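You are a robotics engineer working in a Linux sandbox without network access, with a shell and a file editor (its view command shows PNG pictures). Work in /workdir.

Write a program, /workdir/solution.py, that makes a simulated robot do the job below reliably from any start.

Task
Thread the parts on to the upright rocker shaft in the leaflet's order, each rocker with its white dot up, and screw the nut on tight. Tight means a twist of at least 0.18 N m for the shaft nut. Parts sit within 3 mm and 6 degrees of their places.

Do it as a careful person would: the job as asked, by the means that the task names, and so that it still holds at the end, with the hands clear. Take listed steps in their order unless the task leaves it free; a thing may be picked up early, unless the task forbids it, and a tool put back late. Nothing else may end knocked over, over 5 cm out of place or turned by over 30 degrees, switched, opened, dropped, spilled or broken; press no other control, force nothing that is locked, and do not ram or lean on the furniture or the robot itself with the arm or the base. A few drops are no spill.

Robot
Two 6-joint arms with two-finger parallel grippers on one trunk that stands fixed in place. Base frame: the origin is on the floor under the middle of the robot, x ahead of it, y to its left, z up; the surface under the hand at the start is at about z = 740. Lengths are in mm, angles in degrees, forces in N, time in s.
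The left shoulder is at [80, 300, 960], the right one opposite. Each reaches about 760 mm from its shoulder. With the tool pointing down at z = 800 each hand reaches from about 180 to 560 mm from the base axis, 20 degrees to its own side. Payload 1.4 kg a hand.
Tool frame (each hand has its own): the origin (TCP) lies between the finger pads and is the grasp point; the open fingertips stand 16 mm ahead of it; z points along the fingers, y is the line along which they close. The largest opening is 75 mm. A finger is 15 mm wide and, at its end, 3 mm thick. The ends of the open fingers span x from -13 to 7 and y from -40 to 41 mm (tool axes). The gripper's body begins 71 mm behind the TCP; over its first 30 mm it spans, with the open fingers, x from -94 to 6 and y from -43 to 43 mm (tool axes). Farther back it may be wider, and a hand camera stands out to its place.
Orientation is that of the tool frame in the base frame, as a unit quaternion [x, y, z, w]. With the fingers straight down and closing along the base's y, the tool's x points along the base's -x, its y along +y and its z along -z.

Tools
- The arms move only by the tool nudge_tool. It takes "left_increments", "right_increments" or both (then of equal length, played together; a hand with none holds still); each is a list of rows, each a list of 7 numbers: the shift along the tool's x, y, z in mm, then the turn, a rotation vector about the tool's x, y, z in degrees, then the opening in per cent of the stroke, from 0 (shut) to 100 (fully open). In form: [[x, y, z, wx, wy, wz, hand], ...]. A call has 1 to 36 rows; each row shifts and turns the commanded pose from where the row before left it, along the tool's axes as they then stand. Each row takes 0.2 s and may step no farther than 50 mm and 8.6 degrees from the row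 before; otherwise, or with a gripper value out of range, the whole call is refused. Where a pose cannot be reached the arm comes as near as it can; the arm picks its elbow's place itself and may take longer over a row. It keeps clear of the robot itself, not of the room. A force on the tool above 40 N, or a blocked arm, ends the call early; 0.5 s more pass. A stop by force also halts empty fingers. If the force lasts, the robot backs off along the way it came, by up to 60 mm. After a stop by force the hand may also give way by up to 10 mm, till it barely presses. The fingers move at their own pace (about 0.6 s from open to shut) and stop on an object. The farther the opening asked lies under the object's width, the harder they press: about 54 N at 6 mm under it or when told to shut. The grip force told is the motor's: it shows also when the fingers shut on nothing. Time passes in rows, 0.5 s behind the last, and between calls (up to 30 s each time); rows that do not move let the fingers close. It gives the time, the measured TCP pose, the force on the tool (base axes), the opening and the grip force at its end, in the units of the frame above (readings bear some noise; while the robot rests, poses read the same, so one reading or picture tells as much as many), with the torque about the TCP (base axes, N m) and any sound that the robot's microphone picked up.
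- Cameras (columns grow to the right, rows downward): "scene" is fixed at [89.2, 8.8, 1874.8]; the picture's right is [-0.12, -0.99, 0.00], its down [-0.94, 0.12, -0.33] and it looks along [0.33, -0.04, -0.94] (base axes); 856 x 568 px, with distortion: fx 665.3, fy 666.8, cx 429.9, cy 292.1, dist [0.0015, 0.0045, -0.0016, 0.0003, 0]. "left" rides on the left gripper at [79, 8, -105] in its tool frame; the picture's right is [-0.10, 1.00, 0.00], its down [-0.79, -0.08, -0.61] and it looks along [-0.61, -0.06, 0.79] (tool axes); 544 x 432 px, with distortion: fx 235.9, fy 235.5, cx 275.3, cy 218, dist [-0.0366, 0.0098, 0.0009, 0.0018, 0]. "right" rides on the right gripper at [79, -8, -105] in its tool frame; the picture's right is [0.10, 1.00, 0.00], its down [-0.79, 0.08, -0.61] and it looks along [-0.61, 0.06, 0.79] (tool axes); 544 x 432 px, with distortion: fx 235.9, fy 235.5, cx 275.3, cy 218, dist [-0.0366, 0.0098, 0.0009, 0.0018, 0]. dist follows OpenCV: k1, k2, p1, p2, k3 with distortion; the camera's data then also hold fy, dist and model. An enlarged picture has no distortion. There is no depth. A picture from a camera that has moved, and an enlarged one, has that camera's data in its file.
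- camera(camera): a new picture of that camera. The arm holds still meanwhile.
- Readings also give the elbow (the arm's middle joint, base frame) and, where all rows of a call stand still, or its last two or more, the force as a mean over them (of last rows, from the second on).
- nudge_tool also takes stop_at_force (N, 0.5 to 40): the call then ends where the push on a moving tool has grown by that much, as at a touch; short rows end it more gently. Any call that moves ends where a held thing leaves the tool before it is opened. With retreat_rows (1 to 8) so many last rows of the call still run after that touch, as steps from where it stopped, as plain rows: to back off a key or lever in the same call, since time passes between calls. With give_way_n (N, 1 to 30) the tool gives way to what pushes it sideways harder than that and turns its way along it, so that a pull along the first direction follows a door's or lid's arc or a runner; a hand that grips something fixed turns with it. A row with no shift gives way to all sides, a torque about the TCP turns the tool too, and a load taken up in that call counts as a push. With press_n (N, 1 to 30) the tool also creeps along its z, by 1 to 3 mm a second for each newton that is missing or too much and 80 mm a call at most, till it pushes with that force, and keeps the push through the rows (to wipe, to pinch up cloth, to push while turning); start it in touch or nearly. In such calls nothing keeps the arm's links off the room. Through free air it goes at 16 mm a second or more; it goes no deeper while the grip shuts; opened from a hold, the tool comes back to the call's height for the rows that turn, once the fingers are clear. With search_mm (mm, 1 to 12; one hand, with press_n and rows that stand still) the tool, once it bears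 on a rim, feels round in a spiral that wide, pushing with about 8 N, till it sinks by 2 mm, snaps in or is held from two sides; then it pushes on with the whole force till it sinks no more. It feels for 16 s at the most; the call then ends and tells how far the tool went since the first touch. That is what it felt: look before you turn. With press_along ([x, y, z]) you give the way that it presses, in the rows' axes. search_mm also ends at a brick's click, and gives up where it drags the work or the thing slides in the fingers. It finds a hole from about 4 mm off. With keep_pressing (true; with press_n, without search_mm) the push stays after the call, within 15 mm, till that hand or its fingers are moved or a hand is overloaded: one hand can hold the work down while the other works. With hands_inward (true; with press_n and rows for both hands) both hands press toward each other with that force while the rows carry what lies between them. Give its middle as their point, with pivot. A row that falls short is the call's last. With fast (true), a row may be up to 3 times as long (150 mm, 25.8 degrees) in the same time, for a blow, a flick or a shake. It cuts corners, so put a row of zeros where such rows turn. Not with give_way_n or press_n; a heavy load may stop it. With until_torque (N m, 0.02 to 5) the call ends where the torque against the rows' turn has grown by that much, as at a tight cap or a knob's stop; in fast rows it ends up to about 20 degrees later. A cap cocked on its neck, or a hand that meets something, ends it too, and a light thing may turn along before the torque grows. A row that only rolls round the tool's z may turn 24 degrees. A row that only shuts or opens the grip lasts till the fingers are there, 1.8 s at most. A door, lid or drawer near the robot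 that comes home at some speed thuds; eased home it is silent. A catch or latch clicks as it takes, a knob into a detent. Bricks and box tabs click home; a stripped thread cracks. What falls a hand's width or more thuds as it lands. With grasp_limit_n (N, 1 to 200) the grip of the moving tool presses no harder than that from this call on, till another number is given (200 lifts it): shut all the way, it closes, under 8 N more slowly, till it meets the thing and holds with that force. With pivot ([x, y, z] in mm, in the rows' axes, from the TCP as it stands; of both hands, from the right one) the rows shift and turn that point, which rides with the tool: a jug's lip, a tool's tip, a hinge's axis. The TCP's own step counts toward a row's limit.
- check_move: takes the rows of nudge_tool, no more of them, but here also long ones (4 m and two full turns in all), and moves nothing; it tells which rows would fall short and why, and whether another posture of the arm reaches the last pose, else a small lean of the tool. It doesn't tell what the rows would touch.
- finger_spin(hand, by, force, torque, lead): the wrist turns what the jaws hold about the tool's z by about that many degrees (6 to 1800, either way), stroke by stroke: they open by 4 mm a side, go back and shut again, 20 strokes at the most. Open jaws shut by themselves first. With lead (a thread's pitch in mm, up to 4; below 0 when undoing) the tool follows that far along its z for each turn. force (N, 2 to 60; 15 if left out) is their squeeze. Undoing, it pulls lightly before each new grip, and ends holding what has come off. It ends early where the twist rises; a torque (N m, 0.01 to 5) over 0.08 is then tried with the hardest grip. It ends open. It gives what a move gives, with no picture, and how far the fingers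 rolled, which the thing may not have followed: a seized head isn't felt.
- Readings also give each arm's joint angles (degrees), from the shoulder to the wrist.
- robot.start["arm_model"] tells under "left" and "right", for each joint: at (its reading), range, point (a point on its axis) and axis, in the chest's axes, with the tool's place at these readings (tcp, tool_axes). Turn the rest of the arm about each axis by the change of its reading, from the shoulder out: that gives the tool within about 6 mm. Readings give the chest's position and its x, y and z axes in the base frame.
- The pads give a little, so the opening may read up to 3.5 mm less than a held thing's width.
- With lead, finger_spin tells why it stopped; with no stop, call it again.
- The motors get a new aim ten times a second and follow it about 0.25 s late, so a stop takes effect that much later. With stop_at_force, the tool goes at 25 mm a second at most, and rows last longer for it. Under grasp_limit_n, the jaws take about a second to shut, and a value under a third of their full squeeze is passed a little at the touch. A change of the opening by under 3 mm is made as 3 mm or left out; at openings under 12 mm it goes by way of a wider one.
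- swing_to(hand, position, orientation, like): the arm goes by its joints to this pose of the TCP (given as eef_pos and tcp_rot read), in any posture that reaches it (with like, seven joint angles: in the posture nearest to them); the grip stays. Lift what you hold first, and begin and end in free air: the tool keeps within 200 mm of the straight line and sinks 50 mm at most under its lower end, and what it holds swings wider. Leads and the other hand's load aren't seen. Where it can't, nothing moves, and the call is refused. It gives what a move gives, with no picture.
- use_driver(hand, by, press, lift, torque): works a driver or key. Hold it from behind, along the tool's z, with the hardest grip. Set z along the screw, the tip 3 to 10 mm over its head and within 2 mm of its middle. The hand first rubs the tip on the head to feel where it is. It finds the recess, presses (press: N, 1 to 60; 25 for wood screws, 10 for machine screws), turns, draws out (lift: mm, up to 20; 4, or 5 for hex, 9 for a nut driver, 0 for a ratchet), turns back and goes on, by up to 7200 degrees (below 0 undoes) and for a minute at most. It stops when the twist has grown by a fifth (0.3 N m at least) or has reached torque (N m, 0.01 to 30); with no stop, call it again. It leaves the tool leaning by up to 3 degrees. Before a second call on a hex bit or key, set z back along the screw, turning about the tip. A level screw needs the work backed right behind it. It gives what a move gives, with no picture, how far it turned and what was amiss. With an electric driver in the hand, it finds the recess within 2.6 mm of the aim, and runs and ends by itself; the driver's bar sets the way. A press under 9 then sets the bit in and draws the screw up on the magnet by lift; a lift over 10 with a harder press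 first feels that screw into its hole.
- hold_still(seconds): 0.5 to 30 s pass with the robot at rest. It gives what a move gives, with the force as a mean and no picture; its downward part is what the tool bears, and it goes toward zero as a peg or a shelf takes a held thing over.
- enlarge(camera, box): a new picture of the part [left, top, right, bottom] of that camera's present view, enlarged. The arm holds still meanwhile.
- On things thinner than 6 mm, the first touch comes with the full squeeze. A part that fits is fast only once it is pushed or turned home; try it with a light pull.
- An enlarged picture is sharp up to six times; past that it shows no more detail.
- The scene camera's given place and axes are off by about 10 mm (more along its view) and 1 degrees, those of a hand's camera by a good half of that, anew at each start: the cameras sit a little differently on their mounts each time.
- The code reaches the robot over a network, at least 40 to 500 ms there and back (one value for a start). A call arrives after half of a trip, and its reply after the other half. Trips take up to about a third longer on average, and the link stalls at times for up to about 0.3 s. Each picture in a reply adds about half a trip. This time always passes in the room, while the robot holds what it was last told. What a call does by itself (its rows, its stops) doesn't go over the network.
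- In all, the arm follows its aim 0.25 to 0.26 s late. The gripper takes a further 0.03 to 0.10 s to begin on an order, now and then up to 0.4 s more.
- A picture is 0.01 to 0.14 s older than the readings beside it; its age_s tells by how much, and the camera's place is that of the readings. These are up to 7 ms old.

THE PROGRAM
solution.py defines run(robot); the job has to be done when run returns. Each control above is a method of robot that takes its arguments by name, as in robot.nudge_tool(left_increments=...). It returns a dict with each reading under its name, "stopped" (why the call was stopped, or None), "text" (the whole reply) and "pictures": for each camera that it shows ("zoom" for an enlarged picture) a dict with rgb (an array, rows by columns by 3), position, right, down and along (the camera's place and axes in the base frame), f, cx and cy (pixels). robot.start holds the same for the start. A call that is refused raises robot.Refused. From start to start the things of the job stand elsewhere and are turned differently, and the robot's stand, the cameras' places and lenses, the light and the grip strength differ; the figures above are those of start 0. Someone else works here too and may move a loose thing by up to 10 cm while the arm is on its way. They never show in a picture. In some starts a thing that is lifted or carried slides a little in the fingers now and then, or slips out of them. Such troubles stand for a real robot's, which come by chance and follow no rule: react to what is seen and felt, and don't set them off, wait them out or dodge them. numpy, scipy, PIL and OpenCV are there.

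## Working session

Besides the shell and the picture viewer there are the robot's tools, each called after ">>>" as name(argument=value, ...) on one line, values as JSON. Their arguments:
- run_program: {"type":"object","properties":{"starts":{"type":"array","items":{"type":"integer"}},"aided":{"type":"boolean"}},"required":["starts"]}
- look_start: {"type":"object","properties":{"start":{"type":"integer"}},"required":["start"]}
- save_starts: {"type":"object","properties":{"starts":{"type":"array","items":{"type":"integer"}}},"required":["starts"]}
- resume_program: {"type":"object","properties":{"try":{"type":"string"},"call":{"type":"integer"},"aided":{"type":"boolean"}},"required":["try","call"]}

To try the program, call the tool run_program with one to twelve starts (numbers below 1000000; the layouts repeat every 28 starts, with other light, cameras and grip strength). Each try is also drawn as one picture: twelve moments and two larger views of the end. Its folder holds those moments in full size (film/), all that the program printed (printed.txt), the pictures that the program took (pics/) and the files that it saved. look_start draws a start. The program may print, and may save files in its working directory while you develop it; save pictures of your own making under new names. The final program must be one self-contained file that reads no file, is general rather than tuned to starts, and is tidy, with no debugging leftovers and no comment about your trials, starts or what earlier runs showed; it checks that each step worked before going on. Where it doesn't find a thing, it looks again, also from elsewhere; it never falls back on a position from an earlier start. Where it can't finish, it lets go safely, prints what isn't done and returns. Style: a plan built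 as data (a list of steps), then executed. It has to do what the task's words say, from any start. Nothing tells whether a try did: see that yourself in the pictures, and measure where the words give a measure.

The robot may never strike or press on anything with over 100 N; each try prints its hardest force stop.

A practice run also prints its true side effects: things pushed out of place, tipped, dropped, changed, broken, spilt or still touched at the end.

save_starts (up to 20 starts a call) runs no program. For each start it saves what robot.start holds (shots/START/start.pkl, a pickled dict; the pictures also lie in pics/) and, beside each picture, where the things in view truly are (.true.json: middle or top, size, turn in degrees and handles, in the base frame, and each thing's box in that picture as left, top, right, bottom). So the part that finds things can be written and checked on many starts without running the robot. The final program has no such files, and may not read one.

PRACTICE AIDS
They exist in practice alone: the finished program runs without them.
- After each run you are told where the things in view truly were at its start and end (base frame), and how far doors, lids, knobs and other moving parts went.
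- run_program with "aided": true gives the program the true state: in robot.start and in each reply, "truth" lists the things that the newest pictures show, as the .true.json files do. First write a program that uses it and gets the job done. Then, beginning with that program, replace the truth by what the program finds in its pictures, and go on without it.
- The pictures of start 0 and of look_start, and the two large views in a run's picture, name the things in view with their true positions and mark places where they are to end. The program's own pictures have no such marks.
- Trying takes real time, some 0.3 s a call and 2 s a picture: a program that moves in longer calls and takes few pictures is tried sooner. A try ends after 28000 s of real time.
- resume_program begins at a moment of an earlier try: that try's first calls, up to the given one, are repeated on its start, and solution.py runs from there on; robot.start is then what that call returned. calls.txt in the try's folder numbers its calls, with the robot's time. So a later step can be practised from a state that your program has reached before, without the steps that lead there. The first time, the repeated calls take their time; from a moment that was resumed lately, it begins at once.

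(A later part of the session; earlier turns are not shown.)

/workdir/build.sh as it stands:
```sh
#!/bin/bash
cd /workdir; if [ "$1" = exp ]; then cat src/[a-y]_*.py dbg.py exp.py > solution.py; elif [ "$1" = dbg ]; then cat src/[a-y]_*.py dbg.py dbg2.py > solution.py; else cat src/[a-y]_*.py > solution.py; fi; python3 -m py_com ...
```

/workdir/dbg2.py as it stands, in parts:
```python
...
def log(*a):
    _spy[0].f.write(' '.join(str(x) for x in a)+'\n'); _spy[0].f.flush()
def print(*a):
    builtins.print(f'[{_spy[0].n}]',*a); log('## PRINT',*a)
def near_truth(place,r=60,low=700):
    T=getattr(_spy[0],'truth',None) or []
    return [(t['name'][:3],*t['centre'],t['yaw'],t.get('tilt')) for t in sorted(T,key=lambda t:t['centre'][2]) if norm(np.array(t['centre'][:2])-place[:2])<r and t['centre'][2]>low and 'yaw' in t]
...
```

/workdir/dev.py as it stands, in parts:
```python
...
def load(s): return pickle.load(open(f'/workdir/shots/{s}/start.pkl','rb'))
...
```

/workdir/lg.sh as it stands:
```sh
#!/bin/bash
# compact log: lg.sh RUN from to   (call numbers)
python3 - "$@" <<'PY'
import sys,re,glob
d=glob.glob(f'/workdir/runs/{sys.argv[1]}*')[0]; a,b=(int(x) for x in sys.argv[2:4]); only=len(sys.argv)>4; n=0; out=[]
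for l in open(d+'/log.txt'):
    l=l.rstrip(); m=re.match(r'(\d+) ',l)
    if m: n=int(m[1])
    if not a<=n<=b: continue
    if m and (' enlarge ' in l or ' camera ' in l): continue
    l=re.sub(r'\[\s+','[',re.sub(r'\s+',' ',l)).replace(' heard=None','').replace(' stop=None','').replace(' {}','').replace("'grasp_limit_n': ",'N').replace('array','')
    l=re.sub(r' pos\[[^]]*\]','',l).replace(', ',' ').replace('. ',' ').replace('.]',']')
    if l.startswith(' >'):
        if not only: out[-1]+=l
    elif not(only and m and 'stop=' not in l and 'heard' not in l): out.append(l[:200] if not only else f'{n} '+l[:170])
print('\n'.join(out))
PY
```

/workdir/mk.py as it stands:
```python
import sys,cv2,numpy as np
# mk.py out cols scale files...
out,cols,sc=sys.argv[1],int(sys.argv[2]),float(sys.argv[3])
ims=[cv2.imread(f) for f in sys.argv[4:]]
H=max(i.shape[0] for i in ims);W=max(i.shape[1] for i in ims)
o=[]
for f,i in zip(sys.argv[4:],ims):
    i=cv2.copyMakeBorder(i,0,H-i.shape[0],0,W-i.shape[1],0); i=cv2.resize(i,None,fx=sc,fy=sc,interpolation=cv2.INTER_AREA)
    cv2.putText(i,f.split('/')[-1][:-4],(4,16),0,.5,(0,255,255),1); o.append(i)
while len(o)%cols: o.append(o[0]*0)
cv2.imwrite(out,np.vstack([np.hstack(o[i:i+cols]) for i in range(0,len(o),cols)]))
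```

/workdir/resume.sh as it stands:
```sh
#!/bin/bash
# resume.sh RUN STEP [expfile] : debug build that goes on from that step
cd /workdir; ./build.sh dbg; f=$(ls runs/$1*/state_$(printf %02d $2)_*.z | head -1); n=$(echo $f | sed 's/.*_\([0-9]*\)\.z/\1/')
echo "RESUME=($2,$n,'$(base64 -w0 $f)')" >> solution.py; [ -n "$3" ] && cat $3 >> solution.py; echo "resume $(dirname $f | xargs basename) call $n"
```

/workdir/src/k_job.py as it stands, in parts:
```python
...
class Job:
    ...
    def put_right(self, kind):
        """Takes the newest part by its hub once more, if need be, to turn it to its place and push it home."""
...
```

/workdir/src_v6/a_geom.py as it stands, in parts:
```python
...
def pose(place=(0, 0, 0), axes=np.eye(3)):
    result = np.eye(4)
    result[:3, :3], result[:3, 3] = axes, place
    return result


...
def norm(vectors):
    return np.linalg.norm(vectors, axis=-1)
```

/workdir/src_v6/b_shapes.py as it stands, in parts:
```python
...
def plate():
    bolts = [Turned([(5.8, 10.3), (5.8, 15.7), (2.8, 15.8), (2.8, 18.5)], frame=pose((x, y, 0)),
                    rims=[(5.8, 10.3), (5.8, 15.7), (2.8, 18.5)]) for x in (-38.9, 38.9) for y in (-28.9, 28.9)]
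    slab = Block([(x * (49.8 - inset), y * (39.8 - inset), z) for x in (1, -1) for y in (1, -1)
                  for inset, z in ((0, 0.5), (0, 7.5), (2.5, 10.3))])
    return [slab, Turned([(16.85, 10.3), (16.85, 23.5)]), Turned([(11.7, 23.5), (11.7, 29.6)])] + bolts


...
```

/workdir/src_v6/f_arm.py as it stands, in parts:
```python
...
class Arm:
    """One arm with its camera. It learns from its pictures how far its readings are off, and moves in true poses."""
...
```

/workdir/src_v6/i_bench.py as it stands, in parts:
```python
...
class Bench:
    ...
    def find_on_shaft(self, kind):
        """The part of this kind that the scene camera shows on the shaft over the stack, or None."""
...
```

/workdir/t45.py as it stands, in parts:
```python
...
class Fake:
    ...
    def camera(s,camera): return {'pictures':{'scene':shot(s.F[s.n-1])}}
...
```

View /workdir/view/a.png

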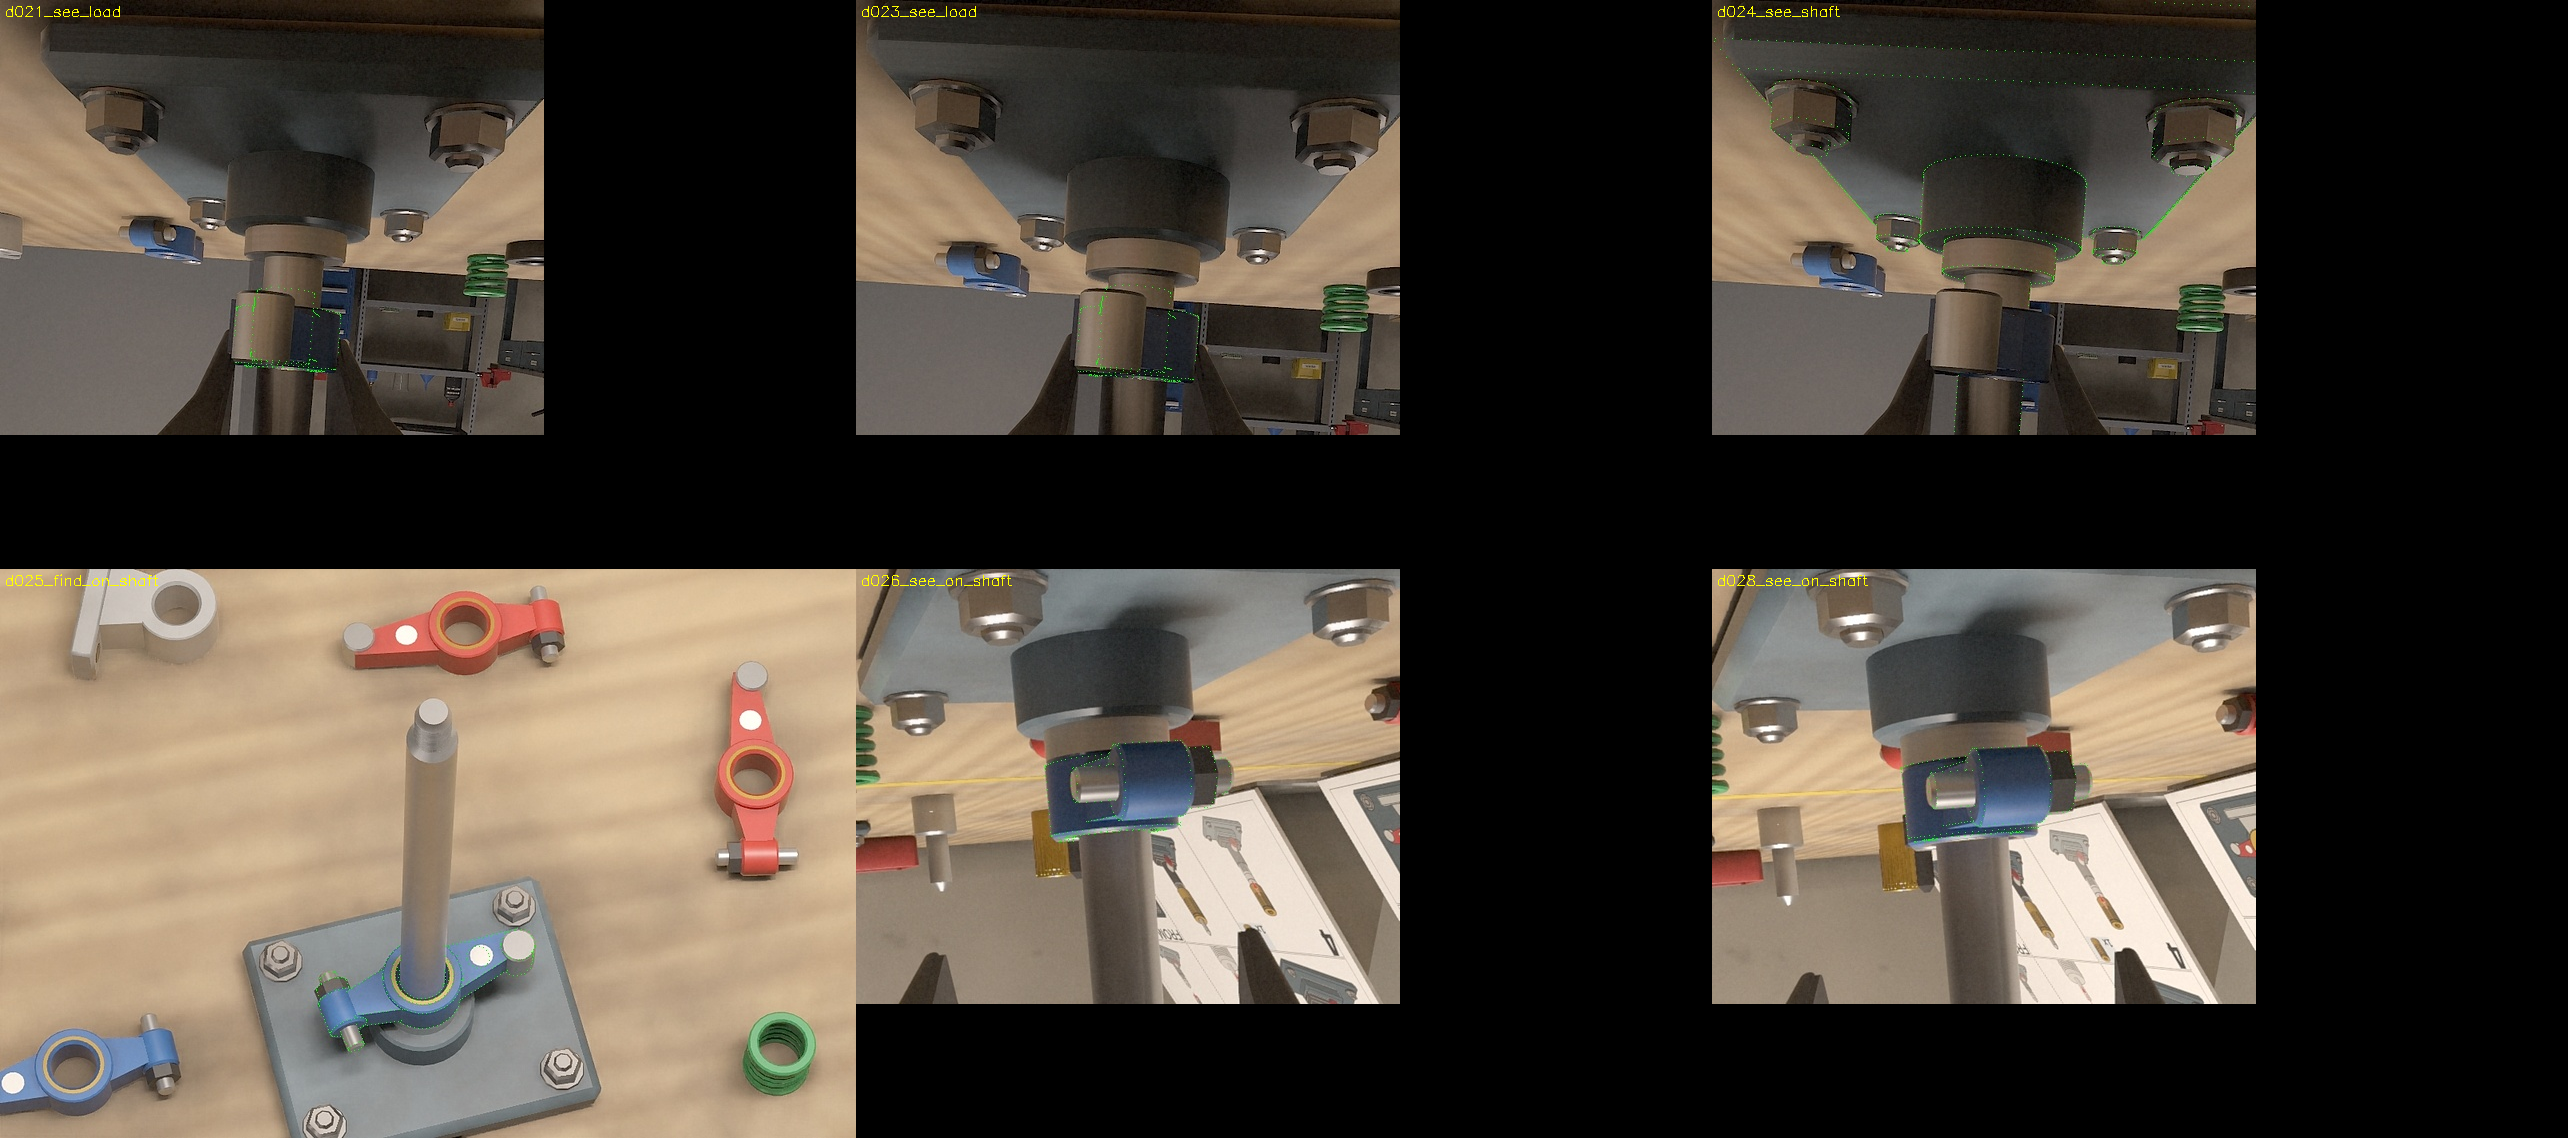

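```bash
cd /workdir && cat > exp_trace.py <<'E'

_send=Arm.send
def send(self,rows,**o):
    r=_send(self,rows,**o)
    if TRACE[0] and norm(self.pose[:2,3]-TRACE[0].plate[:2,3])<80:
        self.robot.camera(camera=self.name); log('## true',[t for t in near_truth(TRACE[0].plate[:3,3],45,760)][-2:])
    return r
Arm.send=send
TRACE=[None]
def experiment(job):
    TRACE[0]=job.bench
    for _ in range(2):
        job.put_right(job.bench.newest.kind); job.bench.newest=job.bench.find_on_shaft(job.bench.newest.kind)
_br=best_regrip
def best_regrip(*a):
    r=_br(*a); log('## regrip',r[0].arm.name,r[0][1:],r[1]); return r
E
./resume.sh 057_start197 5 exp_trace.py
for s in 205 236; do echo == $s; grep -E "choice|stack|PRINT|STEP|evict|mount " runs/057_start$s/log.txt | grep -v "> mount" | cut -c1-250; done
```

```text
resume 057_start197 call 91
== 205
## STEP 0 clear the scene camera's view at call 0
## STEP 1 find the shaft at call 2
## STEP 2 calibrate the arms at call 22
## mount 0.71 [  6.49   3.23 -15.39   0.41  -0.08  -0.44]
## mount 0.71 [  6.49   3.23 -15.39   0.41  -0.08  -0.44]
## mount 0.95 [ -0.31   5.94 -13.27  -0.07  -0.03  -0.04]
## mount 0.95 [ -0.31   5.94 -13.27  -0.07  -0.03  -0.04]
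## STEP 3 make room round the shaft at call 44
## evict lay blue inlet rocker [420. -14.] -11 left (-24, 35, 24) m1.4 [450.  42.] 0
## STEP 4 thread on a blue inlet rocker at call 64
## choice take blue inlet rocker [447.  42.] -1 left (8, 40, 8) m15.3 (12.3, -82.2, -82.2, 60.0, 0.0) cpu0.6
## PRINT thread on a blue inlet rocker: the left hand was stopped: stopped in row 5 (left hand): the held thing left the tool; the commanded pose is now the measured one
## stack blue inlet rocker None truth []
## choice lay blue inlet rocker [ 417. -283.] 54 right (0, 25, 0) m4.4 (array([ 336., -256.]), -60) cpu3.4
## PRINT thread on a blue inlet rocker: the blue inlet rocker is not where it lay
## stack blue inlet rocker None truth []
## choice lay blue inlet rocker [ 341. -266.] 47 right (-16, 5, 16) m2.6 (array([ 304., -184.]), -60) cpu3.3
## choice take blue inlet rocker [ 305. -183.] -60 left (-8, 40, 8) m14.8 (11.8, -82.2, -98.2, 60.0, 0.0) cpu0.5
## stack blue inlet rocker [1.1 0.4] truth []
## STEP 5 set the blue inlet rocker in its place at call 176
## STEP 6 thread on a pedestal at call 176
## choice take pedestal [527. 119.] -73 left (82, 40, 8) m5.9 (5.0, -21.9, -7.9, 60.0, 0.0) cpu0.3
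## stack pedestal [ 1.3 -7. ] truth []
## STEP 7 set the pedestal in its place at call 209
## stack pedestal [ 1.2 -9.5] truth []
## stack pedestal [ 1.2 -8.4] truth []
## stack pedestal [ 1.2 -8.1] truth []
## stack pedestal [ 1.  -6.5] truth []
## stack pedestal [ 1.  -7.6] truth []
## stack pedestal [ 1.1 -6.5] truth []
## stack pedestal [ 1.1 -8. ] truth []
## stack pedestal [ 1.2 -7.6] truth []
## PRINT Not done: set the pedestal in its place, thread on a red exhaust rocker, set the red exhaust rocker in its place, thread on a spring, set the spring in its place, thread on a blue inlet rocker, set the blue inlet rocker in its place, thread 
## PRINT cpu 185
== 236
## STEP 0 clear the scene camera's view at call 0
## STEP 1 find the shaft at call 2
## STEP 2 calibrate the arms at call 10
## mount 0.97 [-4.44  2.71 -3.33  0.19  0.22 -0.01]
## mount 0.98 [-4.49  2.78 -3.36  0.2   0.25  0.01]
## mount 0.99 [-7.52  7.67  2.67  0.17 -0.37 -0.12]
## mount 0.99 [-7.52  7.67  2.67  0.17 -0.37 -0.12]
## STEP 3 make room round the shaft at call 32
## STEP 4 thread on a blue inlet rocker at call 34
## choice take blue inlet rocker [478. 153.] -75 left (16, 35, 16) m15.6 (12.5, -73.6, -73.6, 60.0, 0.0) cpu0.8
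## stack blue inlet rocker None truth []
## PRINT thread on a blue inlet rocker: no hand can take a blue inlet rocker from where it lies
## stack blue inlet rocker None truth []
## choice lay blue inlet rocker [418. 200.] 102 right (0, 35, 0) m4.5 (array([514., 156.]), 30) cpu3.5
## choice take blue inlet rocker [518. 165.] 30 left (-8, 45, 8) m15.3 (12.3, -97.6, -97.6, 60.0, 0.0) cpu0.6
## PRINT thread on a blue inlet rocker: the blue inlet rocker does not go down the shaft
## stack blue inlet rocker None truth []
## PRINT thread on a blue inlet rocker: no hand can take a blue inlet rocker from where it lies
## stack blue inlet rocker None truth []
## PRINT thread on a blue inlet rocker: no hand can take a blue inlet rocker from where it lies
## stack blue inlet rocker None truth []
## PRINT thread on a blue inlet rocker: no hand can take a blue inlet rocker from where it lies
## stack blue inlet rocker None truth []
## PRINT thread on a blue inlet rocker: no hand can take a blue inlet rocker from where it lies
## stack blue inlet rocker None truth []
## PRINT thread on a blue inlet rocker: no hand can take a blue inlet rocker from where it lies
## stack blue inlet rocker None truth []
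## PRINT Not done: thread on a blue inlet rocker, set the blue inlet rocker in its place, thread on a pedestal, set the pedestal in its place, thread on a red exhaust rocker, set the red exhaust rocker in its place, thread on a spring, set the spring
## PRINT cpu 585
```

>>> resume_program(try="057_start197", call=91, aided=true)

```text
start 197: the program ran to its end; ended at 268 s after 47 calls; force stops 0; side effects: none; picture: runs/058_start197/film.png
truly, at the start (base frame, mm): inlet rocker middle [328.0, -122.0, 747.0], turned 132.0 degrees; shaft pedestal middle [619.0, -9.0, 749.0], turned 156.0 degrees; exhaust rocker middle [390.0, -262.0, 747.0], turned 1.0 degrees; spacer spring middle [364.0, 125.0, 750.0], turned -72.0 degrees; inlet rocker middle [527.0, 100.0, 747.0], turned 99.0 degrees; shaft pedestal middle [402.0, -357.0, 749.0], turned -149.0 degrees; exhaust rocker middle [513.0, -189.0, 747.0], turned -13.0 degrees; spacer spring middle [414.0, -168.0, 750.0], turned 9.0 degrees; inlet rocker middle [464.0, 54.0, 747.0], turned 90.0 degrees; shaft pedestal middle [692.0, 101.0, 749.0], turned -168.0 degrees; exhaust rocker middle [586.0, -106.0, 747.0], turned 84.0 degrees; end collar middle [355.0, 78.0, 744.0], turned -51.0 degrees; shaft nut middle [347.0, -16.0, 747.0], turned -24.0 degrees; new spacer middle [395.0, -430.0, 746.0], turned 90.0 degrees; new nozzle middle [485.0, -430.0, 767.0], turned 90.0 degrees; sooty nozzle middle [595.0, -510.0, 767.0], turned 90.0 degrees
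truly, at the end (base frame, mm): inlet rocker middle [456.0, -62.0, 777.0], turned -85.0 degrees; shaft pedestal middle [619.0, -9.0, 749.0], turned 156.0 degrees; exhaust rocker middle [390.0, -262.0, 747.0], turned 1.0 degrees; spacer spring middle [364.0, 125.0, 750.0], turned -72.0 degrees; inlet rocker middle [527.0, 100.0, 747.0], turned 99.0 degrees; shaft pedestal middle [402.0, -357.0, 749.0], turned -149.0 degrees; exhaust rocker middle [513.0, -189.0, 747.0], turned -13.0 degrees; spacer spring middle [414.0, -168.0, 750.0], turned 9.0 degrees; inlet rocker middle [464.0, 54.0, 747.0], turned 90.0 degrees; shaft pedestal middle [625.0, 97.0, 749.0], turned 130.0 degrees; exhaust rocker middle [586.0, -106.0, 747.0], turned 84.0 degrees; end collar middle [355.0, 78.0, 744.0], turned -51.0 degrees; shaft nut middle [347.0, -16.0, 747.0], turned -24.0 degrees; new spacer middle [395.0, -430.0, 746.0], turned 90.0 degrees; right spares cupboard door middle [529.0, 588.0, 920.0], turned to 0.0 degrees (shut 0.0, open 105.0)
truly, parts that move: right spares cupboard door turns from 0 (shut) to 105 (open) degrees: 0 at the start, 0 to 0 on the way, 0 at the end
[138] cpu 2
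```

```bash
cd /workdir && ./lg.sh 058_start197 0 200 | cut -c1-200;  ./lg.sh 057_start205 200 236 | cut -c1-200
```

```text
## regrip left (16 60 16) -6.108772624866788
94 t208.4 left rows1 g57 {N200} o42.6 gf0.0 F[0.2 -1.8 -2.9] T[0.02 -0.03 0.0]
95 t216.3 left rows36 g57 o42.6 gf0.0 F[-1.8 1.8 1.3] T[0.04 0.03 -0.01]
96 t217.1 left rows1 g57 o42.6 gf0.0 F[-1.9 1.4 2.1] T[0.06 0.01 -0.02]
## true [('inl' 456.0 -62.0 777.0 -83.0 0)] > put_right miss [1.2 0.2 1.5 -0.1 -0.3 0.2] free 18
# fit d001 see_on_shaft q0.72 d [0.4 -0.1 -0.4 -0.2 0.1 0.4]
99 t219.6 left rows8 g57 o42.6 gf0.0 F[-2.2 2.1 1.8] T[0.03 -0.01 -0.01]
## true [('inl' 456.0 -62.0 777.0 -83.0 0)] > put_right miss [0.9 0.2 0.7 0.1 -0.4 0.1] free 47
101 t221.9 left rows1 g0 {N15} o23.9 gf11.0 F[0.4 1.0 0.8] T[-0.05 0.02 -0.04]
## true [('inl' 456.0 -63.0 777.0 -83.0 0)]
103 t223.3 left rows3 g0 o23.9 gf11.1 F[-2.5 0.7 1.0] T[-0.01 -0.02 0.07]
## true [('inl' 455.0 -62.0 777.0 -89.0 1)] > swing miss [-1.7 -0.9 1.2 -0.2 0.6 -0.5] free 41
105 t224.4 left rows2 g0 o23.9 gf10.8 F[-2.8 1.4 1.7] T[-0.01 -0.04 0.0]
## true [('inl' 455.0 -62.0 777.0 -89.0 0)] > sink miss [-1.6 -0.8 -1.3 0.1 0.4 -0.2] free 41
107 t225.5 left rows1 g52 o39.0 gf0.0 F[-3.8 2.1 1.6] T[-0.01 -0.04 0.03]
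## true [('inl' 455.0 -62.0 777.0 -89.0 0)]
109 t227.8 left rows8 g52 o39.0 gf0.2 F[3.9 -1.5 -3.0] T[-0.03 0.03 0.01]
## true [('inl' 456.0 -62.0 777.0 -79.0 0)] > leave_seat miss [0.4 -1.1 -0.1 0.1 0.2 0.1] free 38
111 t235.9 left rows36 g52 o39.0 gf0.1 F[1.6 1.5 -0.3] T[0.03 -0.04 -0.03]
112 t236.9 left rows2 g52 o39.0 gf0.0 F[0.2 -0.4 -2.4] T[0.0 -0.02 -0.01] > park miss [1 -0 2.1 0.2 0.3 -0.1] free 16
# best d002 find_on_shaft q0.77 [468.7 -45.3 770.1] yaw -77.7 tilt 0.2
## stack blue inlet rocker [-0.3 10.8] truth [('inl' 777.0 -79.0 0)]
## regrip left (16 60 16) -10.464658952000491
116 t238.8 left rows1 g57 {N200} o42.9 gf0.0 F[-0.1 -0.4 -1.9] T[0.02 -0.02 -0.03]
117 t246.3 left rows34 g57 o42.9 gf0.0 F[-2.0 2.3 2.5] T[0.02 0.05 0.02]
## true [('inl' 456.0 -62.0 777.0 -79.0 0)] > put_right miss [1.3 -0.1 1.3 -0.3 -0.1 0.3] free 19
# fit d003 see_on_shaft q0.62 d [0 0.4 0.9 0.3 0.6 0.2]
120 t248.9 left rows8 g57 o42.9 gf0.1 F[-2.2 2.3 1.8] T[0.0 0.0 -0.05]
## true [('inl' 456.0 -62.0 777.0 -79.0 0)] > put_right miss [-0.8 -2.3 -0.8 0.1 0.3 -0.3] free 48
122 t250.0 left rows2 g57 o42.9 gf0.0 F[-2.5 2.5 1.8] T[-0.01 -0.02 0.01]
## true [('inl' 456.0 -62.0 777.0 -79.0 0)] > put_right miss [0.8 -2 1.9 -0 -0.3 -0 ] free 48
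124 t251.1 left rows2 g57 o42.9 gf0.1 F[-2.1 1.8 0.0] T[-0.02 -0.09 -0.01]
## true [('inl' 456.0 -62.0 777.0 -79.0 0)] > put_right miss [-0.6 -0.6 0.4 -0 -0.1 -0.1] free 48
126 t253.2 left rows1 g0 {N15} o23.9 gf11.1 F[0.3 0.4 0.2] T[0.03 0.04 -0.01]
## true [('inl' 456.0 -62.0 777.0 -79.0 0)]
128 t254.7 left rows4 g0 o23.9 gf10.3 F[-0.5 0.3 -0.4] T[0.0 0.0 0.05]
## true [('inl' 455.0 -62.0 777.0 -90.0 0)] > swing miss [-1 -1.8 1.7 -0.3 0.1 -0.5] free 41
130 t255.8 left rows2 g0 o23.9 gf10.5 F[-2.4 0.8 1.2] T[0.02 -0.02 0.05]
## true [('inl' 455.0 -62.0 777.0 -90.0 0)] > sink miss [-0.5 -1.3 0.3 -0.3 0.1 -0.5] free 41
132 t256.9 left rows1 g52 o39.0 gf0.0 F[-3.4 1.4 2.7] T[-0.01 0.0 0.05]
## true [('inl' 455.0 -62.0 777.0 -90.0 0)]
134 t259.4 left rows8 g52 o39.0 gf0.0 F[2.4 -1.8 -2.2] T[-0.01 0.0 0.0]
## true [('inl' 456.0 -62.0 777.0 -85.0 0)] > leave_seat miss [-1.2 0.9 -1.2 0.1 0.2 0.1] free 38
136 t267.2 left rows35 g52 o39.0 gf0.1 F[0.9 0.6 -3.0] T[0.07 -0.02 -0.07] > park miss [2 0.9 -1.8 -0.2 -0 -0.4] free 16
# best d004 find_on_shaft q0.77 [468.7 -45.2 770.2] yaw -83.9 tilt 0.2
## stack blue inlet rocker [-0.1 4.7] truth [('inl' 777.0 -85.0 0)]
## PRINT cpu 2
# fit d044 see_load q0.84 d [0.7 -0 0.2 -0.5 -3.9 3.5] yaw -87.0 z 802.4 tilt 4.1 true []
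# fit d045 see_shaft q0.63 d [0.3 -2.8 0 -0.1 0.1 -0 ]
201 t485.5 left rows9 g0 o25.7 gf16.4 F[-0.6 1.4 0.7] T[0.03 -0.02 0.01] > sink miss [-1.1 -1.3 -0.2 -0.6 -0 0.3] free 42
# fit d046 see_load q0.86 d [0.2 0 0.1 -0.1 -0.3 0.1] yaw -90.2 z 789.7 tilt 0.6 true []
# fit d047 see_shaft q0.68 d [0.9 -0.7 0.4 -0.1 0.1 -0 ]
203 t487.9 left rows3 g0 o25.7 gf16.3 F[-1.1 0.6 0.4] T[0.03 -0.04 0.03] > sink miss [-0.7 0.1 -0.4 0.1 0.1 0 ] free 42
204 t489.1 left rows1 g55 o41.0 gf0.0 F[-1.0 1.1 1.8] T[0.03 -0.05 0.02]
205 t491.6 left rows8 g55 o41.0 gf0.1 F[2.3 -2.8 -1.0] T[-0.02 0.01 -0.09] > leave_seat miss [-1.5 1.9 -2.9 0.7 0.4 0.5] free 27
206 t499.8 left rows36 g55 o41.0 gf0.0 F[2.1 -1.6 -3.0] T[0.06 0.04 0.06]
207 t500.8 left rows1 g55 o41.0 gf0.0 F[1.5 -0.3 -1.8] T[0.04 0.05 0.03] > park miss [-0.2 1.6 2.7 0.6 0.5 -0.1] free 15
# best d048 find_on_shaft q0.73 [391.4 -96.1 784.5] yaw -97.6 tilt 1.9
## stack pedestal [1.3 -7 ] truth []
## STEP 7 set the pedestal in its place at call 209
211 t504.2 left rows1 g60 {N200} o44.9 gf0.1 F[1.2 0.8 -0.2] T[-0.01 0.01 -0.03]
212 t512.3 left rows36 g60 o44.9 gf0.0 F[-0.3 0.3 0.7] T[-0.01 -0.04 0.0] > put_right miss [-0.8 -0.8 -2.2 0.1 0.3 -0 ] free 18
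# fit d049 see_on_shaft q0.65 d [-0.5 -1.2 -1.9 -0.4 -0.6 0.6]
214 t515.6 left rows9 g60 o44.9 gf0.1 F[-2.4 3.5 2.1] T[0.04 0.0 0.09] > put_right miss [0 -1 -0.4 -0.4 0.2 -0.2] free 44
215 t518.0 left rows1 g0 {N15} o26.1 gf12.2 F[-0.9 1.7 2.0] T[0.09 0.0 0.05]
216 t519.5 left rows3 g0 o26.1 gf12.4 F[-1.1 3.7 0.4] T[-0.09 0.02 -0.07] > swing miss [0 0.8 0.8 0.5 -0.1 0.5] free 36
217 t520.7 left rows2 g0 o26.1 gf11.8 F[-1.6 3.1 1.7] T[-0.01 0.07 -0.07] > sink miss [0 0.7 -1.7 0.5 -0.1 0.5] free 36
218 t521.9 left rows1 g55 o41.0 gf0.0 F[-1.3 2.2 2.0] T[-0.03 0.05 -0.07]
219 t524.3 left rows8 g55 o41.0 gf0.0 F[1.3 -3.0 -2.0] T[-0.09 -0.01 -0.04] > leave_seat miss [-1 1.2 -0.5 0.2 0 0.1] free 22
220 t532.5 left rows36 g55 o41.0 gf0.1 F[2.8 -0.2 -0.3] T[0.0 0.05 0.08]
221 t534.5 left rows6 g55 o41.0 gf0.1 F[0.8 2.0 -0.7] T[0.01 -0.03 -0.04] > park miss [-1.4 0.1 2.6 0.2 0.1 0.3] free 15
# best d050 find_on_shaft q0.76 [391.6 -96.1 784.5] yaw -100.1 tilt 2.1
## stack pedestal [1.2 -9.5] truth []
225 t537.9 left rows1 g60 {N200} o44.9 gf0.0 F[0.1 -1.3 -1.8] T[0.04 0.01 0.01]
226 t546.1 left rows36 g60 o44.9 gf0.0 F[-0.8 3.6 1.1] T[-0.04 -0.01 -0.07] > put_right miss [-0.1 1.5 -1.7 0.1 0.1 0.2] free 18
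# fit d051 see_on_shaft q0.56 d [-0.2 -1 0 -0.6 -3.1 0.3]
228 t549.4 left rows9 g60 o44.9 gf0.1 F[-2.3 2.8 2.0] T[0.01 0.02 0.04] > put_right miss [-1.8 -3.5 2.1 -0.2 -0.1 -0 ] free 46
229 t550.6 left rows2 g60 o44.9 gf0.0 F[0.1 2.3 0.1] T[-0.03 -0.03 -0.04] > put_right miss [-0.9 -1.5 0.7 -0.1 -0.1 -0.2] free 46
230 t551.9 left rows2 g60 o44.9 gf0.0 F[-0.2 2.4 0.3] T[0.01 -0.02 -0.07] > put_right miss [-1.2 -1.2 0.2 -0 -0 -0.3] free 46
231 t553.2 left rows2 g60 o44.9 gf0.1 F[-0.8 2.5 -0.1] T[-0.01 -0.02 -0.02] > put_right miss [-0.6 -0.4 0 -0 0 -0.1] free 46
232 t555.6 left rows1 g0 {N15} o26.1 gf11.0 F[-0.7 0.5 0.4] T[-0.03 0.01 0.06]
233 t557.3 left rows4 g0 o26.1 gf11.0 F[0.2 0.5 1.1] T[0.05 0.01 -0.05] > swing miss [0.8 0.6 0.8 0.1 -0.3 0.3] free 37
234 t558.5 left rows2 g0 o26.1 gf10.9 F[-1.4 3.5 2.1] T[-0.01 0.01 -0.06] > sink miss [0.6 1.1 -0.6 0.1 0.1 0 ] free 37
235 t559.7 left rows1 g55 o41.0 gf0.0 F[-0.2 2.5 0.3] T[0.01 0.01 0.02]
236 t562.1 left rows8 g55 o41.0 gf0.1 F[1.9 -3.4 -2.2] T[-0.05 0.0 -0.05] > leave_seat miss [0.3 1.4 -0.5 0.3 -0.1 0.2] free 23
```

```bash
cd /workdir && ./lg.sh 057_start236 0 70 x | cut -c1-200; cd runs/057_start236; ls | head -40 | tr '\n' ' '; python3 ../../mk.py ../../view/a.png 2 1 d001_find_plate.jpg $(ls d0*find_on_shaft.jpg | head -1) $(ls pics/*scene.png | sed -n 2p) $(ls d0*see_load.jpg | sed -n 4p)
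```

```text
0 ## STEP 0 clear the scene camera's view at call 0
2 ## STEP 1 find the shaft at call 2
4 # fit d001 find_plate q0.74 d [-0.3 -0.2 0.2 0.8 0.2 0.4]
4 # fit d002 straightened q0.91 d [2.8 2.7 0 -0 -0 -0 ]
4 # fit d003 straightened q0.90 d [0.7 0.8 0 -0 -0 0 ]
4 # fit d004 straightened q0.90 d [0.2 0.3 0 -0 -0 0 ]
6 ## lump [480 166] ('blue inlet rocker' ([478 153]) -75 0)
7 ## lump [388 -132] ('red exhaust rocker' ([382 -137]) -162 0)
8 ## lump [584 -42] ('blue inlet rocker' ([577 -50]) 30 0)
9 ## lump [510 14] ('collar' ([516 20]) -2 0)
10 ## lump [598 202] None
10 ## STEP 2 calibrate the arms at call 10
12 ## mount 0.97 [-4.44 2.71 -3.33 0.19 0.22 -0.01]
13 # fit d005 calibrate q0.61 d [-44.4 -28.6 -6.9 1.2 1.7 0.5]
15 ## mount 0.98 [-4.49 2.78 -3.36 0.2 0.25 0.01]
16 # fit d006 calibrate q0.71 d [2.9 -4.4 1.1 -0.8 0.3 0.2]
18 # fit d007 calibrate q0.79 d [4.9 4.3 1.5 0.5 0.9 -0.1]
20 # fit d008 calibrate q0.67 d [1.2 0.7 -0.1 0.1 0.3 0.1]
23 ## mount 0.99 [-7.52 7.67 2.67 0.17 -0.37 -0.12]
24 # fit d009 calibrate q0.74 d [-23.6 -28.6 7.1 -0.9 -3.3 2.8]
26 ## mount 0.99 [-7.52 7.67 2.67 0.17 -0.37 -0.12]
27 # fit d010 calibrate q0.82 d [0.7 5.8 2.1 0.9 -0.5 0.3]
29 # fit d011 calibrate q0.83 d [1.3 -2.3 0.5 -0.1 -0.7 0.2]
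31 # fit d012 calibrate q0.83 d [1.6 0.5 2.5 0.1 -0.3 0.1]
32 ## STEP 3 make room round the shaft at call 32
34 ## lump [466 60] None
34 ## lump [528 42] None
34 ## STEP 4 thread on a blue inlet rocker at call 34
35 ## choice take blue inlet rocker [478 153] -75 left (16 35 16) m15.6 (12.5 -73.6 -73.6 60.0 0.0) cpu0.8
38 # fit d013 come_down q0.81 d [0.6 -8.7 -2.3 -0.3 0.4 -0.1]
40 # fit d014 come_down q0.80 d [1.3 0.4 -1.2 -0.4 0.3 0.1]
45 # fit d015 see_load q0.74 d [-0.3 0.6 0 -0.1 0.9 0.1] yaw -89.1 z 992.7 tilt 1.3 true []
45 # fit d016 see_shaft q0.70 d [2.8 -0.2 -0.3 -0.1 0.4 -0 ]
47 # fit d017 see_load q0.76 d [-0.1 0.1 0 -0.1 0.1 0 ] yaw -89.4 z 978.5 tilt 0.5 true []
47 # fit d018 see_shaft q0.76 d [1.2 -0.1 0.3 -0 0.2 -0 ]
57 # fit d019 see_load q0.72 d [0.1 -0.2 -0.2 -3.4 -1.7 0.6] yaw -88.5 z 785.9 tilt 3.6 true []
57 # fit d020 see_shaft q0.46 d [3.1 -0.1 -2.1 0.1 0.1 -0.2]
59 # fit d021 see_load q0.71 d [0 -0 -0 0.2 -0.1 0.2] yaw -89.2 z 773.0 tilt 0.8 true []
59 # fit d022 see_shaft q0.45 d [1.3 0.2 -0.1 -0 0.1 -0.1]
65 # best d023 find_on_shaft q0.39 [439.1 -19.8 768.4] yaw -133.7 tilt 0.2
65 # best d024 find_on_shaft q0.37 [440.7 -18.5 791.4] yaw -75.6 tilt 0.2
65 ## stack blue inlet rocker None truth []
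66 ## PRINT thread on a blue inlet rocker: no hand can take a blue inlet rocker from where it lies
68 ## lump [388 -132] ('red exhaust rocker' ([382 -137]) -162 0)
69 ## lump [466 60] None
calls.txt d001_find_plate.jpg d002_straightened.jpg d003_straightened.jpg d004_straightened.jpg d005_calibrate.jpg d006_calibrate.jpg d007_calibrate.jpg d008_calibrate.jpg d009_calibrate.jpg d010_calibrate.jpg d011_calibrate.jpg d012_calibrate.jpg d013_come_down.jpg d014_come_down.jpg d015_see_load.jpg d016_see_shaft.jpg d017_see_load.jpg d018_see_shaft.jpg d019_see_load.jpg d020_see_shaft.jpg d021_see_load.jpg d022_see_shaft.jpg d023_find_on_shaft.jpg d024_find_on_shaft.jpg d025_find_on_shaft.jpg d026_find_on_shaft.jpg d027_come_down.jpg d028_come_down.jpg d029_see_load.jpg d030_come_down.jpg d031_come_down.jpg d032_see_load.jpg d033_see_shaft.jpg d034_see_load.jpg d035_see_shaft.jpg d036_see_load.jpg d037_see_shaft.jpg d038_see_load.jpg d039_see_shaft.jpg 
```

View /workdir/view/a.png

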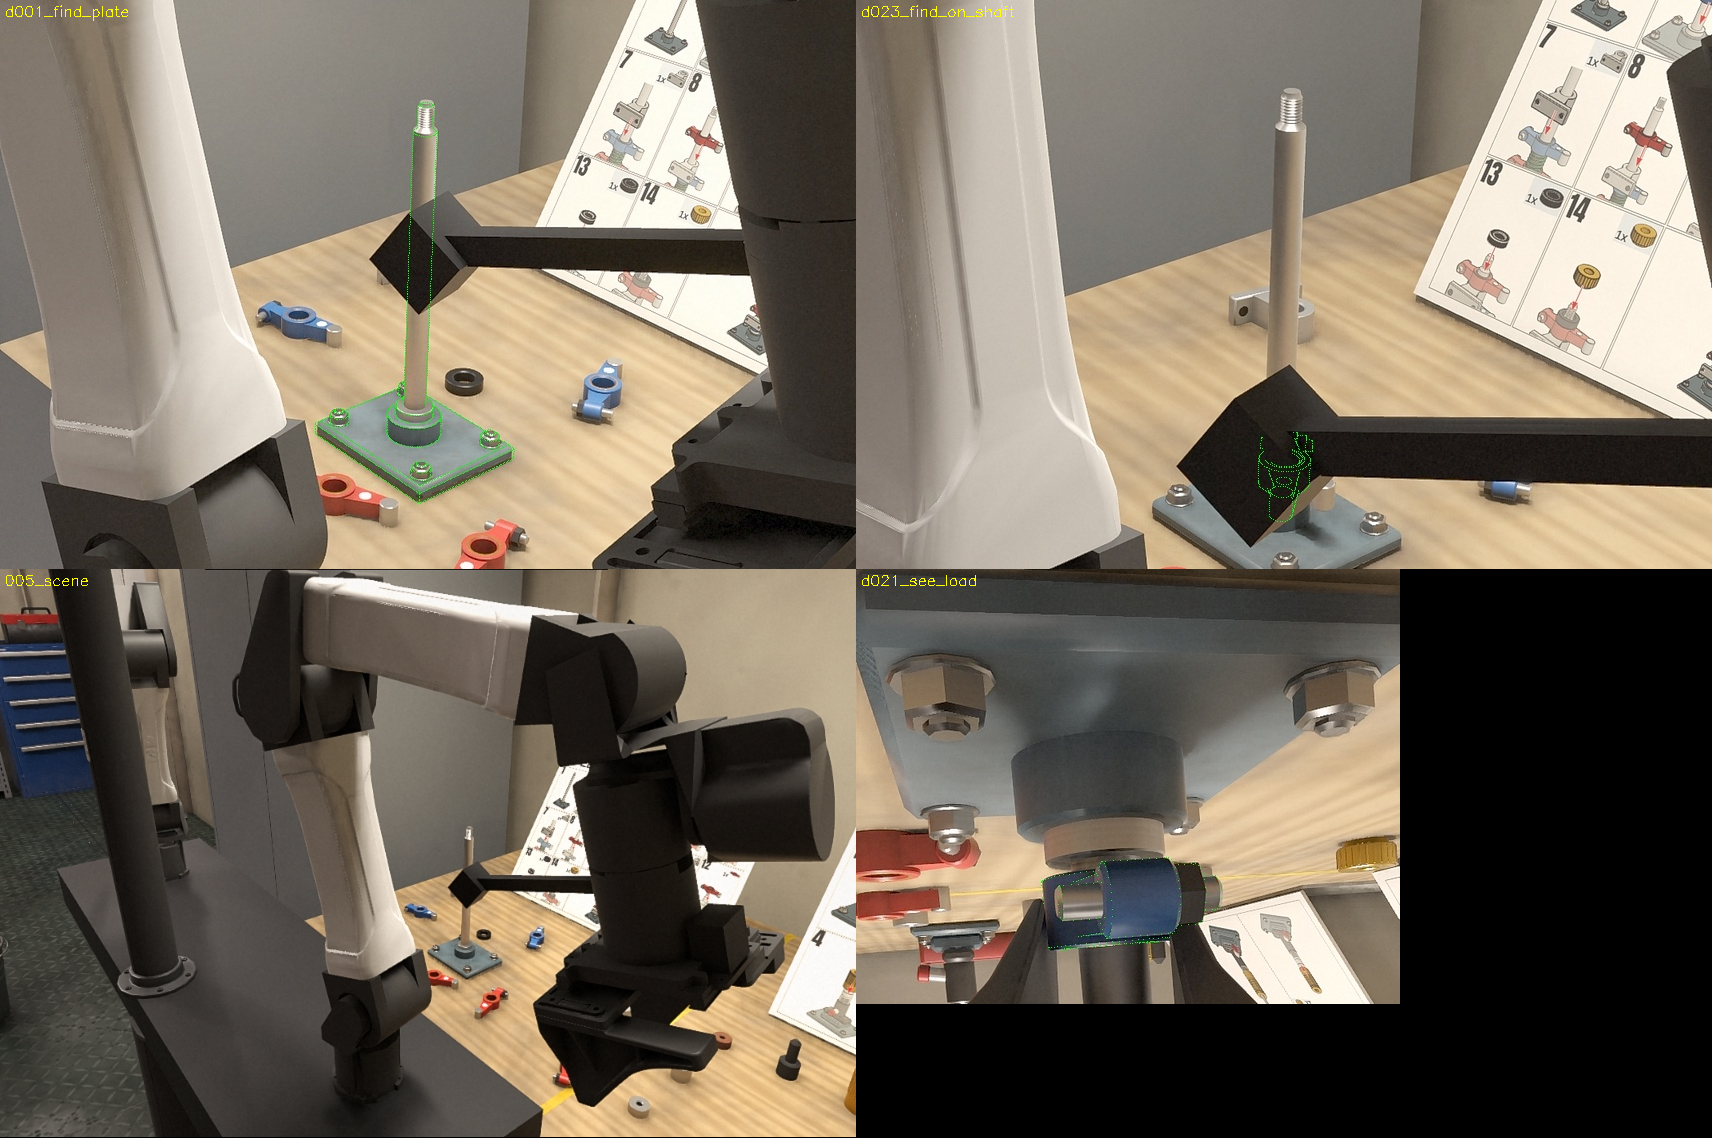

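```bash
cd /workdir && ls shots | sort -n | tr '\n' ' '; df -h . | tail -1; python3 - <<'E'
import glob,json,numpy as np
for f in sorted(glob.glob('shots/*/pics/000_scene.json'),key=lambda f:int(f.split('/')[1]))+[sorted(glob.glob(d+'/pics/*_scene.json'))[0] for d in sorted(glob.glob('runs/057*'))]:
    d=json.load(open(f)); print(f.split('/')[1],np.round(d['position']).astype(int).tolist(),np.round(d['along'],2).tolist(),round(d['f']),end=' | ')
E
```

```text
0 1 2 3 4 5 6 7 8 9 10 11 12 13 14 15 16 17 18 19 20 21 22 23 24 25 26 27 /dev/vda        252G  4.4G   77G   6% /
0 [89, 9, 1875] [0.33, -0.04, -0.94] 665 | 1 [204, -118, 1897] [0.21, 0.04, -0.98] 613 | 2 [138, -175, 1804] [0.27, 0.2, -0.94] 767 | 3 [144, -91, 1892] [0.17, 0.18, -0.97] 665 | 4 [134, -80, 1820] [0.28, 0.15, -0.95] 762 | 5 [154, -83, 1804] [0.32, 0.13, -0.94] 659 | 6 [199, 14, 1822] [0.19, -0.01, -0.98] 722 | 7 [81, 245, 2142] [0.27, -0.23, -0.93] 767 | 8 [135, -147, 1825] [0.26, 0.23, -0.94] 767 | 9 [179, -64, 1869] [0.22, 0.02, -0.97] 767 | 10 [152, 8, 1878] [0.17, -0.0, -0.99] 663 | 11 [259, 119, 1828] [0.12, -0.19, -0.97] 612 | 12 [120, 11, 1869] [0.22, -0.02, -0.98] 688 | 13 [208, -15, 1850] [0.16, 0.01, -0.99] 612 | 14 [240, 444, 1682] [0.16, -0.49, -0.85] 700 | 15 [284, -49, 1862] [0.13, 0.04, -0.99] 648 | 16 [137, 96, 1845] [0.24, -0.06, -0.97] 698 | 17 [250, 171, 1840] [0.18, -0.27, -0.95] 752 | 18 [179, 9, 1875] [0.16, 0.0, -0.99] 628 | 19 [166, -140, 1806] [0.26, 0.2, -0.95] 700 | 20 [201, 166, 1814] [0.22, -0.14, -0.96] 716 | 21 [194, 45, 1879] [0.17, -0.03, -0.98] 674 | 22 [-77, 95, 2095] [0.34, -0.08, -0.94] 767 | 23 [371, 108, 1919] [-0.01, -0.41, -0.91] 767 | 24 [83, -6, 1817] [0.26, 0.01, -0.97] 618 | 25 [183, 213, 1830] [0.14, -0.33, -0.93] 761 | 26 [116, -118, 1860] [0.15, 0.16, -0.98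] 674 | 27 [220, 90, 1838] [0.13, -0.12, -0.98] 748 | 057_start197 [50, 71, 1844] [0.37, -0.08, -0.93] 694 | 057_start205 [113, 398, 1710] [0.29, -0.54, -0.79] 767 | 057_start207 [89, 232, 2130] [0.24, -0.23, -0.94] 767 | 057_start224 [273, -288, 1904] [0.18, 0.17, -0.97] 767 | 057_start226 [103, 26, 1811] [0.27, -0.02, -0.96] 660 | 057_start232 [35, -408, 1681] [0.37, 0.53, -0.76] 767 | 057_start234 [191, -56, 1886] [0.12, 0.05, -0.99] 597 | 057_start236 [-195, -698, 1295] [0.58, 0.72, -0.39] 620 | 
```

>>> save_starts(starts=[236,300,301,302,303,304,305,306,307,308,309,310,311,312,313,314,315,316,317,318])

```text
shots/236: start.pkl, pics/000_scene.true.json, pics/000_right.true.json, pics/000_left.true.json
shots/300: start.pkl, pics/000_scene.true.json, pics/000_right.true.json, pics/000_left.true.json
shots/301: start.pkl, pics/000_scene.true.json, pics/000_right.true.json, pics/000_left.true.json
shots/302: start.pkl, pics/000_scene.true.json, pics/000_right.true.json, pics/000_left.true.json
shots/303: start.pkl, pics/000_scene.true.json, pics/000_right.true.json, pics/000_left.true.json
shots/304: start.pkl, pics/000_scene.true.json, pics/000_right.true.json, pics/000_left.true.json
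shots/305: start.pkl, pics/000_scene.true.json, pics/000_right.true.json, pics/000_left.true.json
shots/306: start.pkl, pics/000_scene.true.json, pics/000_right.true.json, pics/000_left.true.json
shots/307: start.pkl, pics/000_scene.true.json, pics/000_right.true.json, pics/000_left.true.json
shots/308: start.pkl, pics/000_scene.true.json, pics/000_right.true.json, pics/000_left.true.json
shots/309: start.pkl, pics/000_scene.true.json, pics/000_right.true.json, pics/000_left.true.json
shots/310: start.pkl, pics/000_scene.true.json, pics/000_right.true.json, pics/000_left.true.json
shots/311: start.pkl, pics/000_scene.true.json, pics/000_right.true.json, pics/000_left.true.json
shots/312: start.pkl, pics/000_scene.true.json, pics/000_right.true.json, pics/000_left.true.json
shots/313: start.pkl, pics/000_scene.true.json, pics/000_right.true.json, pics/000_left.true.json
shots/314: start.pkl, pics/000_scene.true.json, pics/000_right.true.json, pics/000_left.true.json
shots/315: start.pkl, pics/000_scene.true.json, pics/000_right.true.json, pics/000_left.true.json
shots/316: start.pkl, pics/000_scene.true.json, pics/000_right.true.json, pics/000_left.true.json
shots/317: start.pkl, pics/000_scene.true.json, pics/000_right.true.json, pics/000_left.true.json
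shots/318: start.pkl, pics/000_scene.true.json, pics/000_right.true.json, pics/000_left.true.json
```

>>> save_starts(starts=[319,320,321,322,323,324,325,326,327,328,329,330,331,332,333,334,335,336,337,338])

```text
shots/319: start.pkl, pics/000_scene.true.json, pics/000_right.true.json, pics/000_left.true.json
shots/320: start.pkl, pics/000_scene.true.json, pics/000_right.true.json, pics/000_left.true.json
shots/321: start.pkl, pics/000_scene.true.json, pics/000_right.true.json, pics/000_left.true.json
shots/322: start.pkl, pics/000_scene.true.json, pics/000_right.true.json, pics/000_left.true.json
shots/323: start.pkl, pics/000_scene.true.json, pics/000_right.true.json, pics/000_left.true.json
shots/324: start.pkl, pics/000_scene.true.json, pics/000_right.true.json, pics/000_left.true.json
shots/325: start.pkl, pics/000_scene.true.json, pics/000_right.true.json, pics/000_left.true.json
shots/326: start.pkl, pics/000_scene.true.json, pics/000_right.true.json, pics/000_left.true.json
shots/327: start.pkl, pics/000_scene.true.json, pics/000_right.true.json, pics/000_left.true.json
shots/328: start.pkl, pics/000_scene.true.json, pics/000_right.true.json, pics/000_left.true.json
shots/329: start.pkl, pics/000_scene.true.json, pics/000_right.true.json, pics/000_left.true.json
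shots/330: start.pkl, pics/000_scene.true.json, pics/000_right.true.json, pics/000_left.true.json
shots/331: start.pkl, pics/000_scene.true.json, pics/000_right.true.json, pics/000_left.true.json
shots/332: start.pkl, pics/000_scene.true.json, pics/000_right.true.json, pics/000_left.true.json
shots/333: start.pkl, pics/000_scene.true.json, pics/000_right.true.json, pics/000_left.true.json
shots/334: start.pkl, pics/000_scene.true.json, pics/000_right.true.json, pics/000_left.true.json
shots/335: start.pkl, pics/000_scene.true.json, pics/000_right.true.json, pics/000_left.true.json
shots/336: start.pkl, pics/000_scene.true.json, pics/000_right.true.json, pics/000_left.true.json
shots/337: start.pkl, pics/000_scene.true.json, pics/000_right.true.json, pics/000_left.true.json
shots/338: start.pkl, pics/000_scene.true.json, pics/000_right.true.json, pics/000_left.true.json
```

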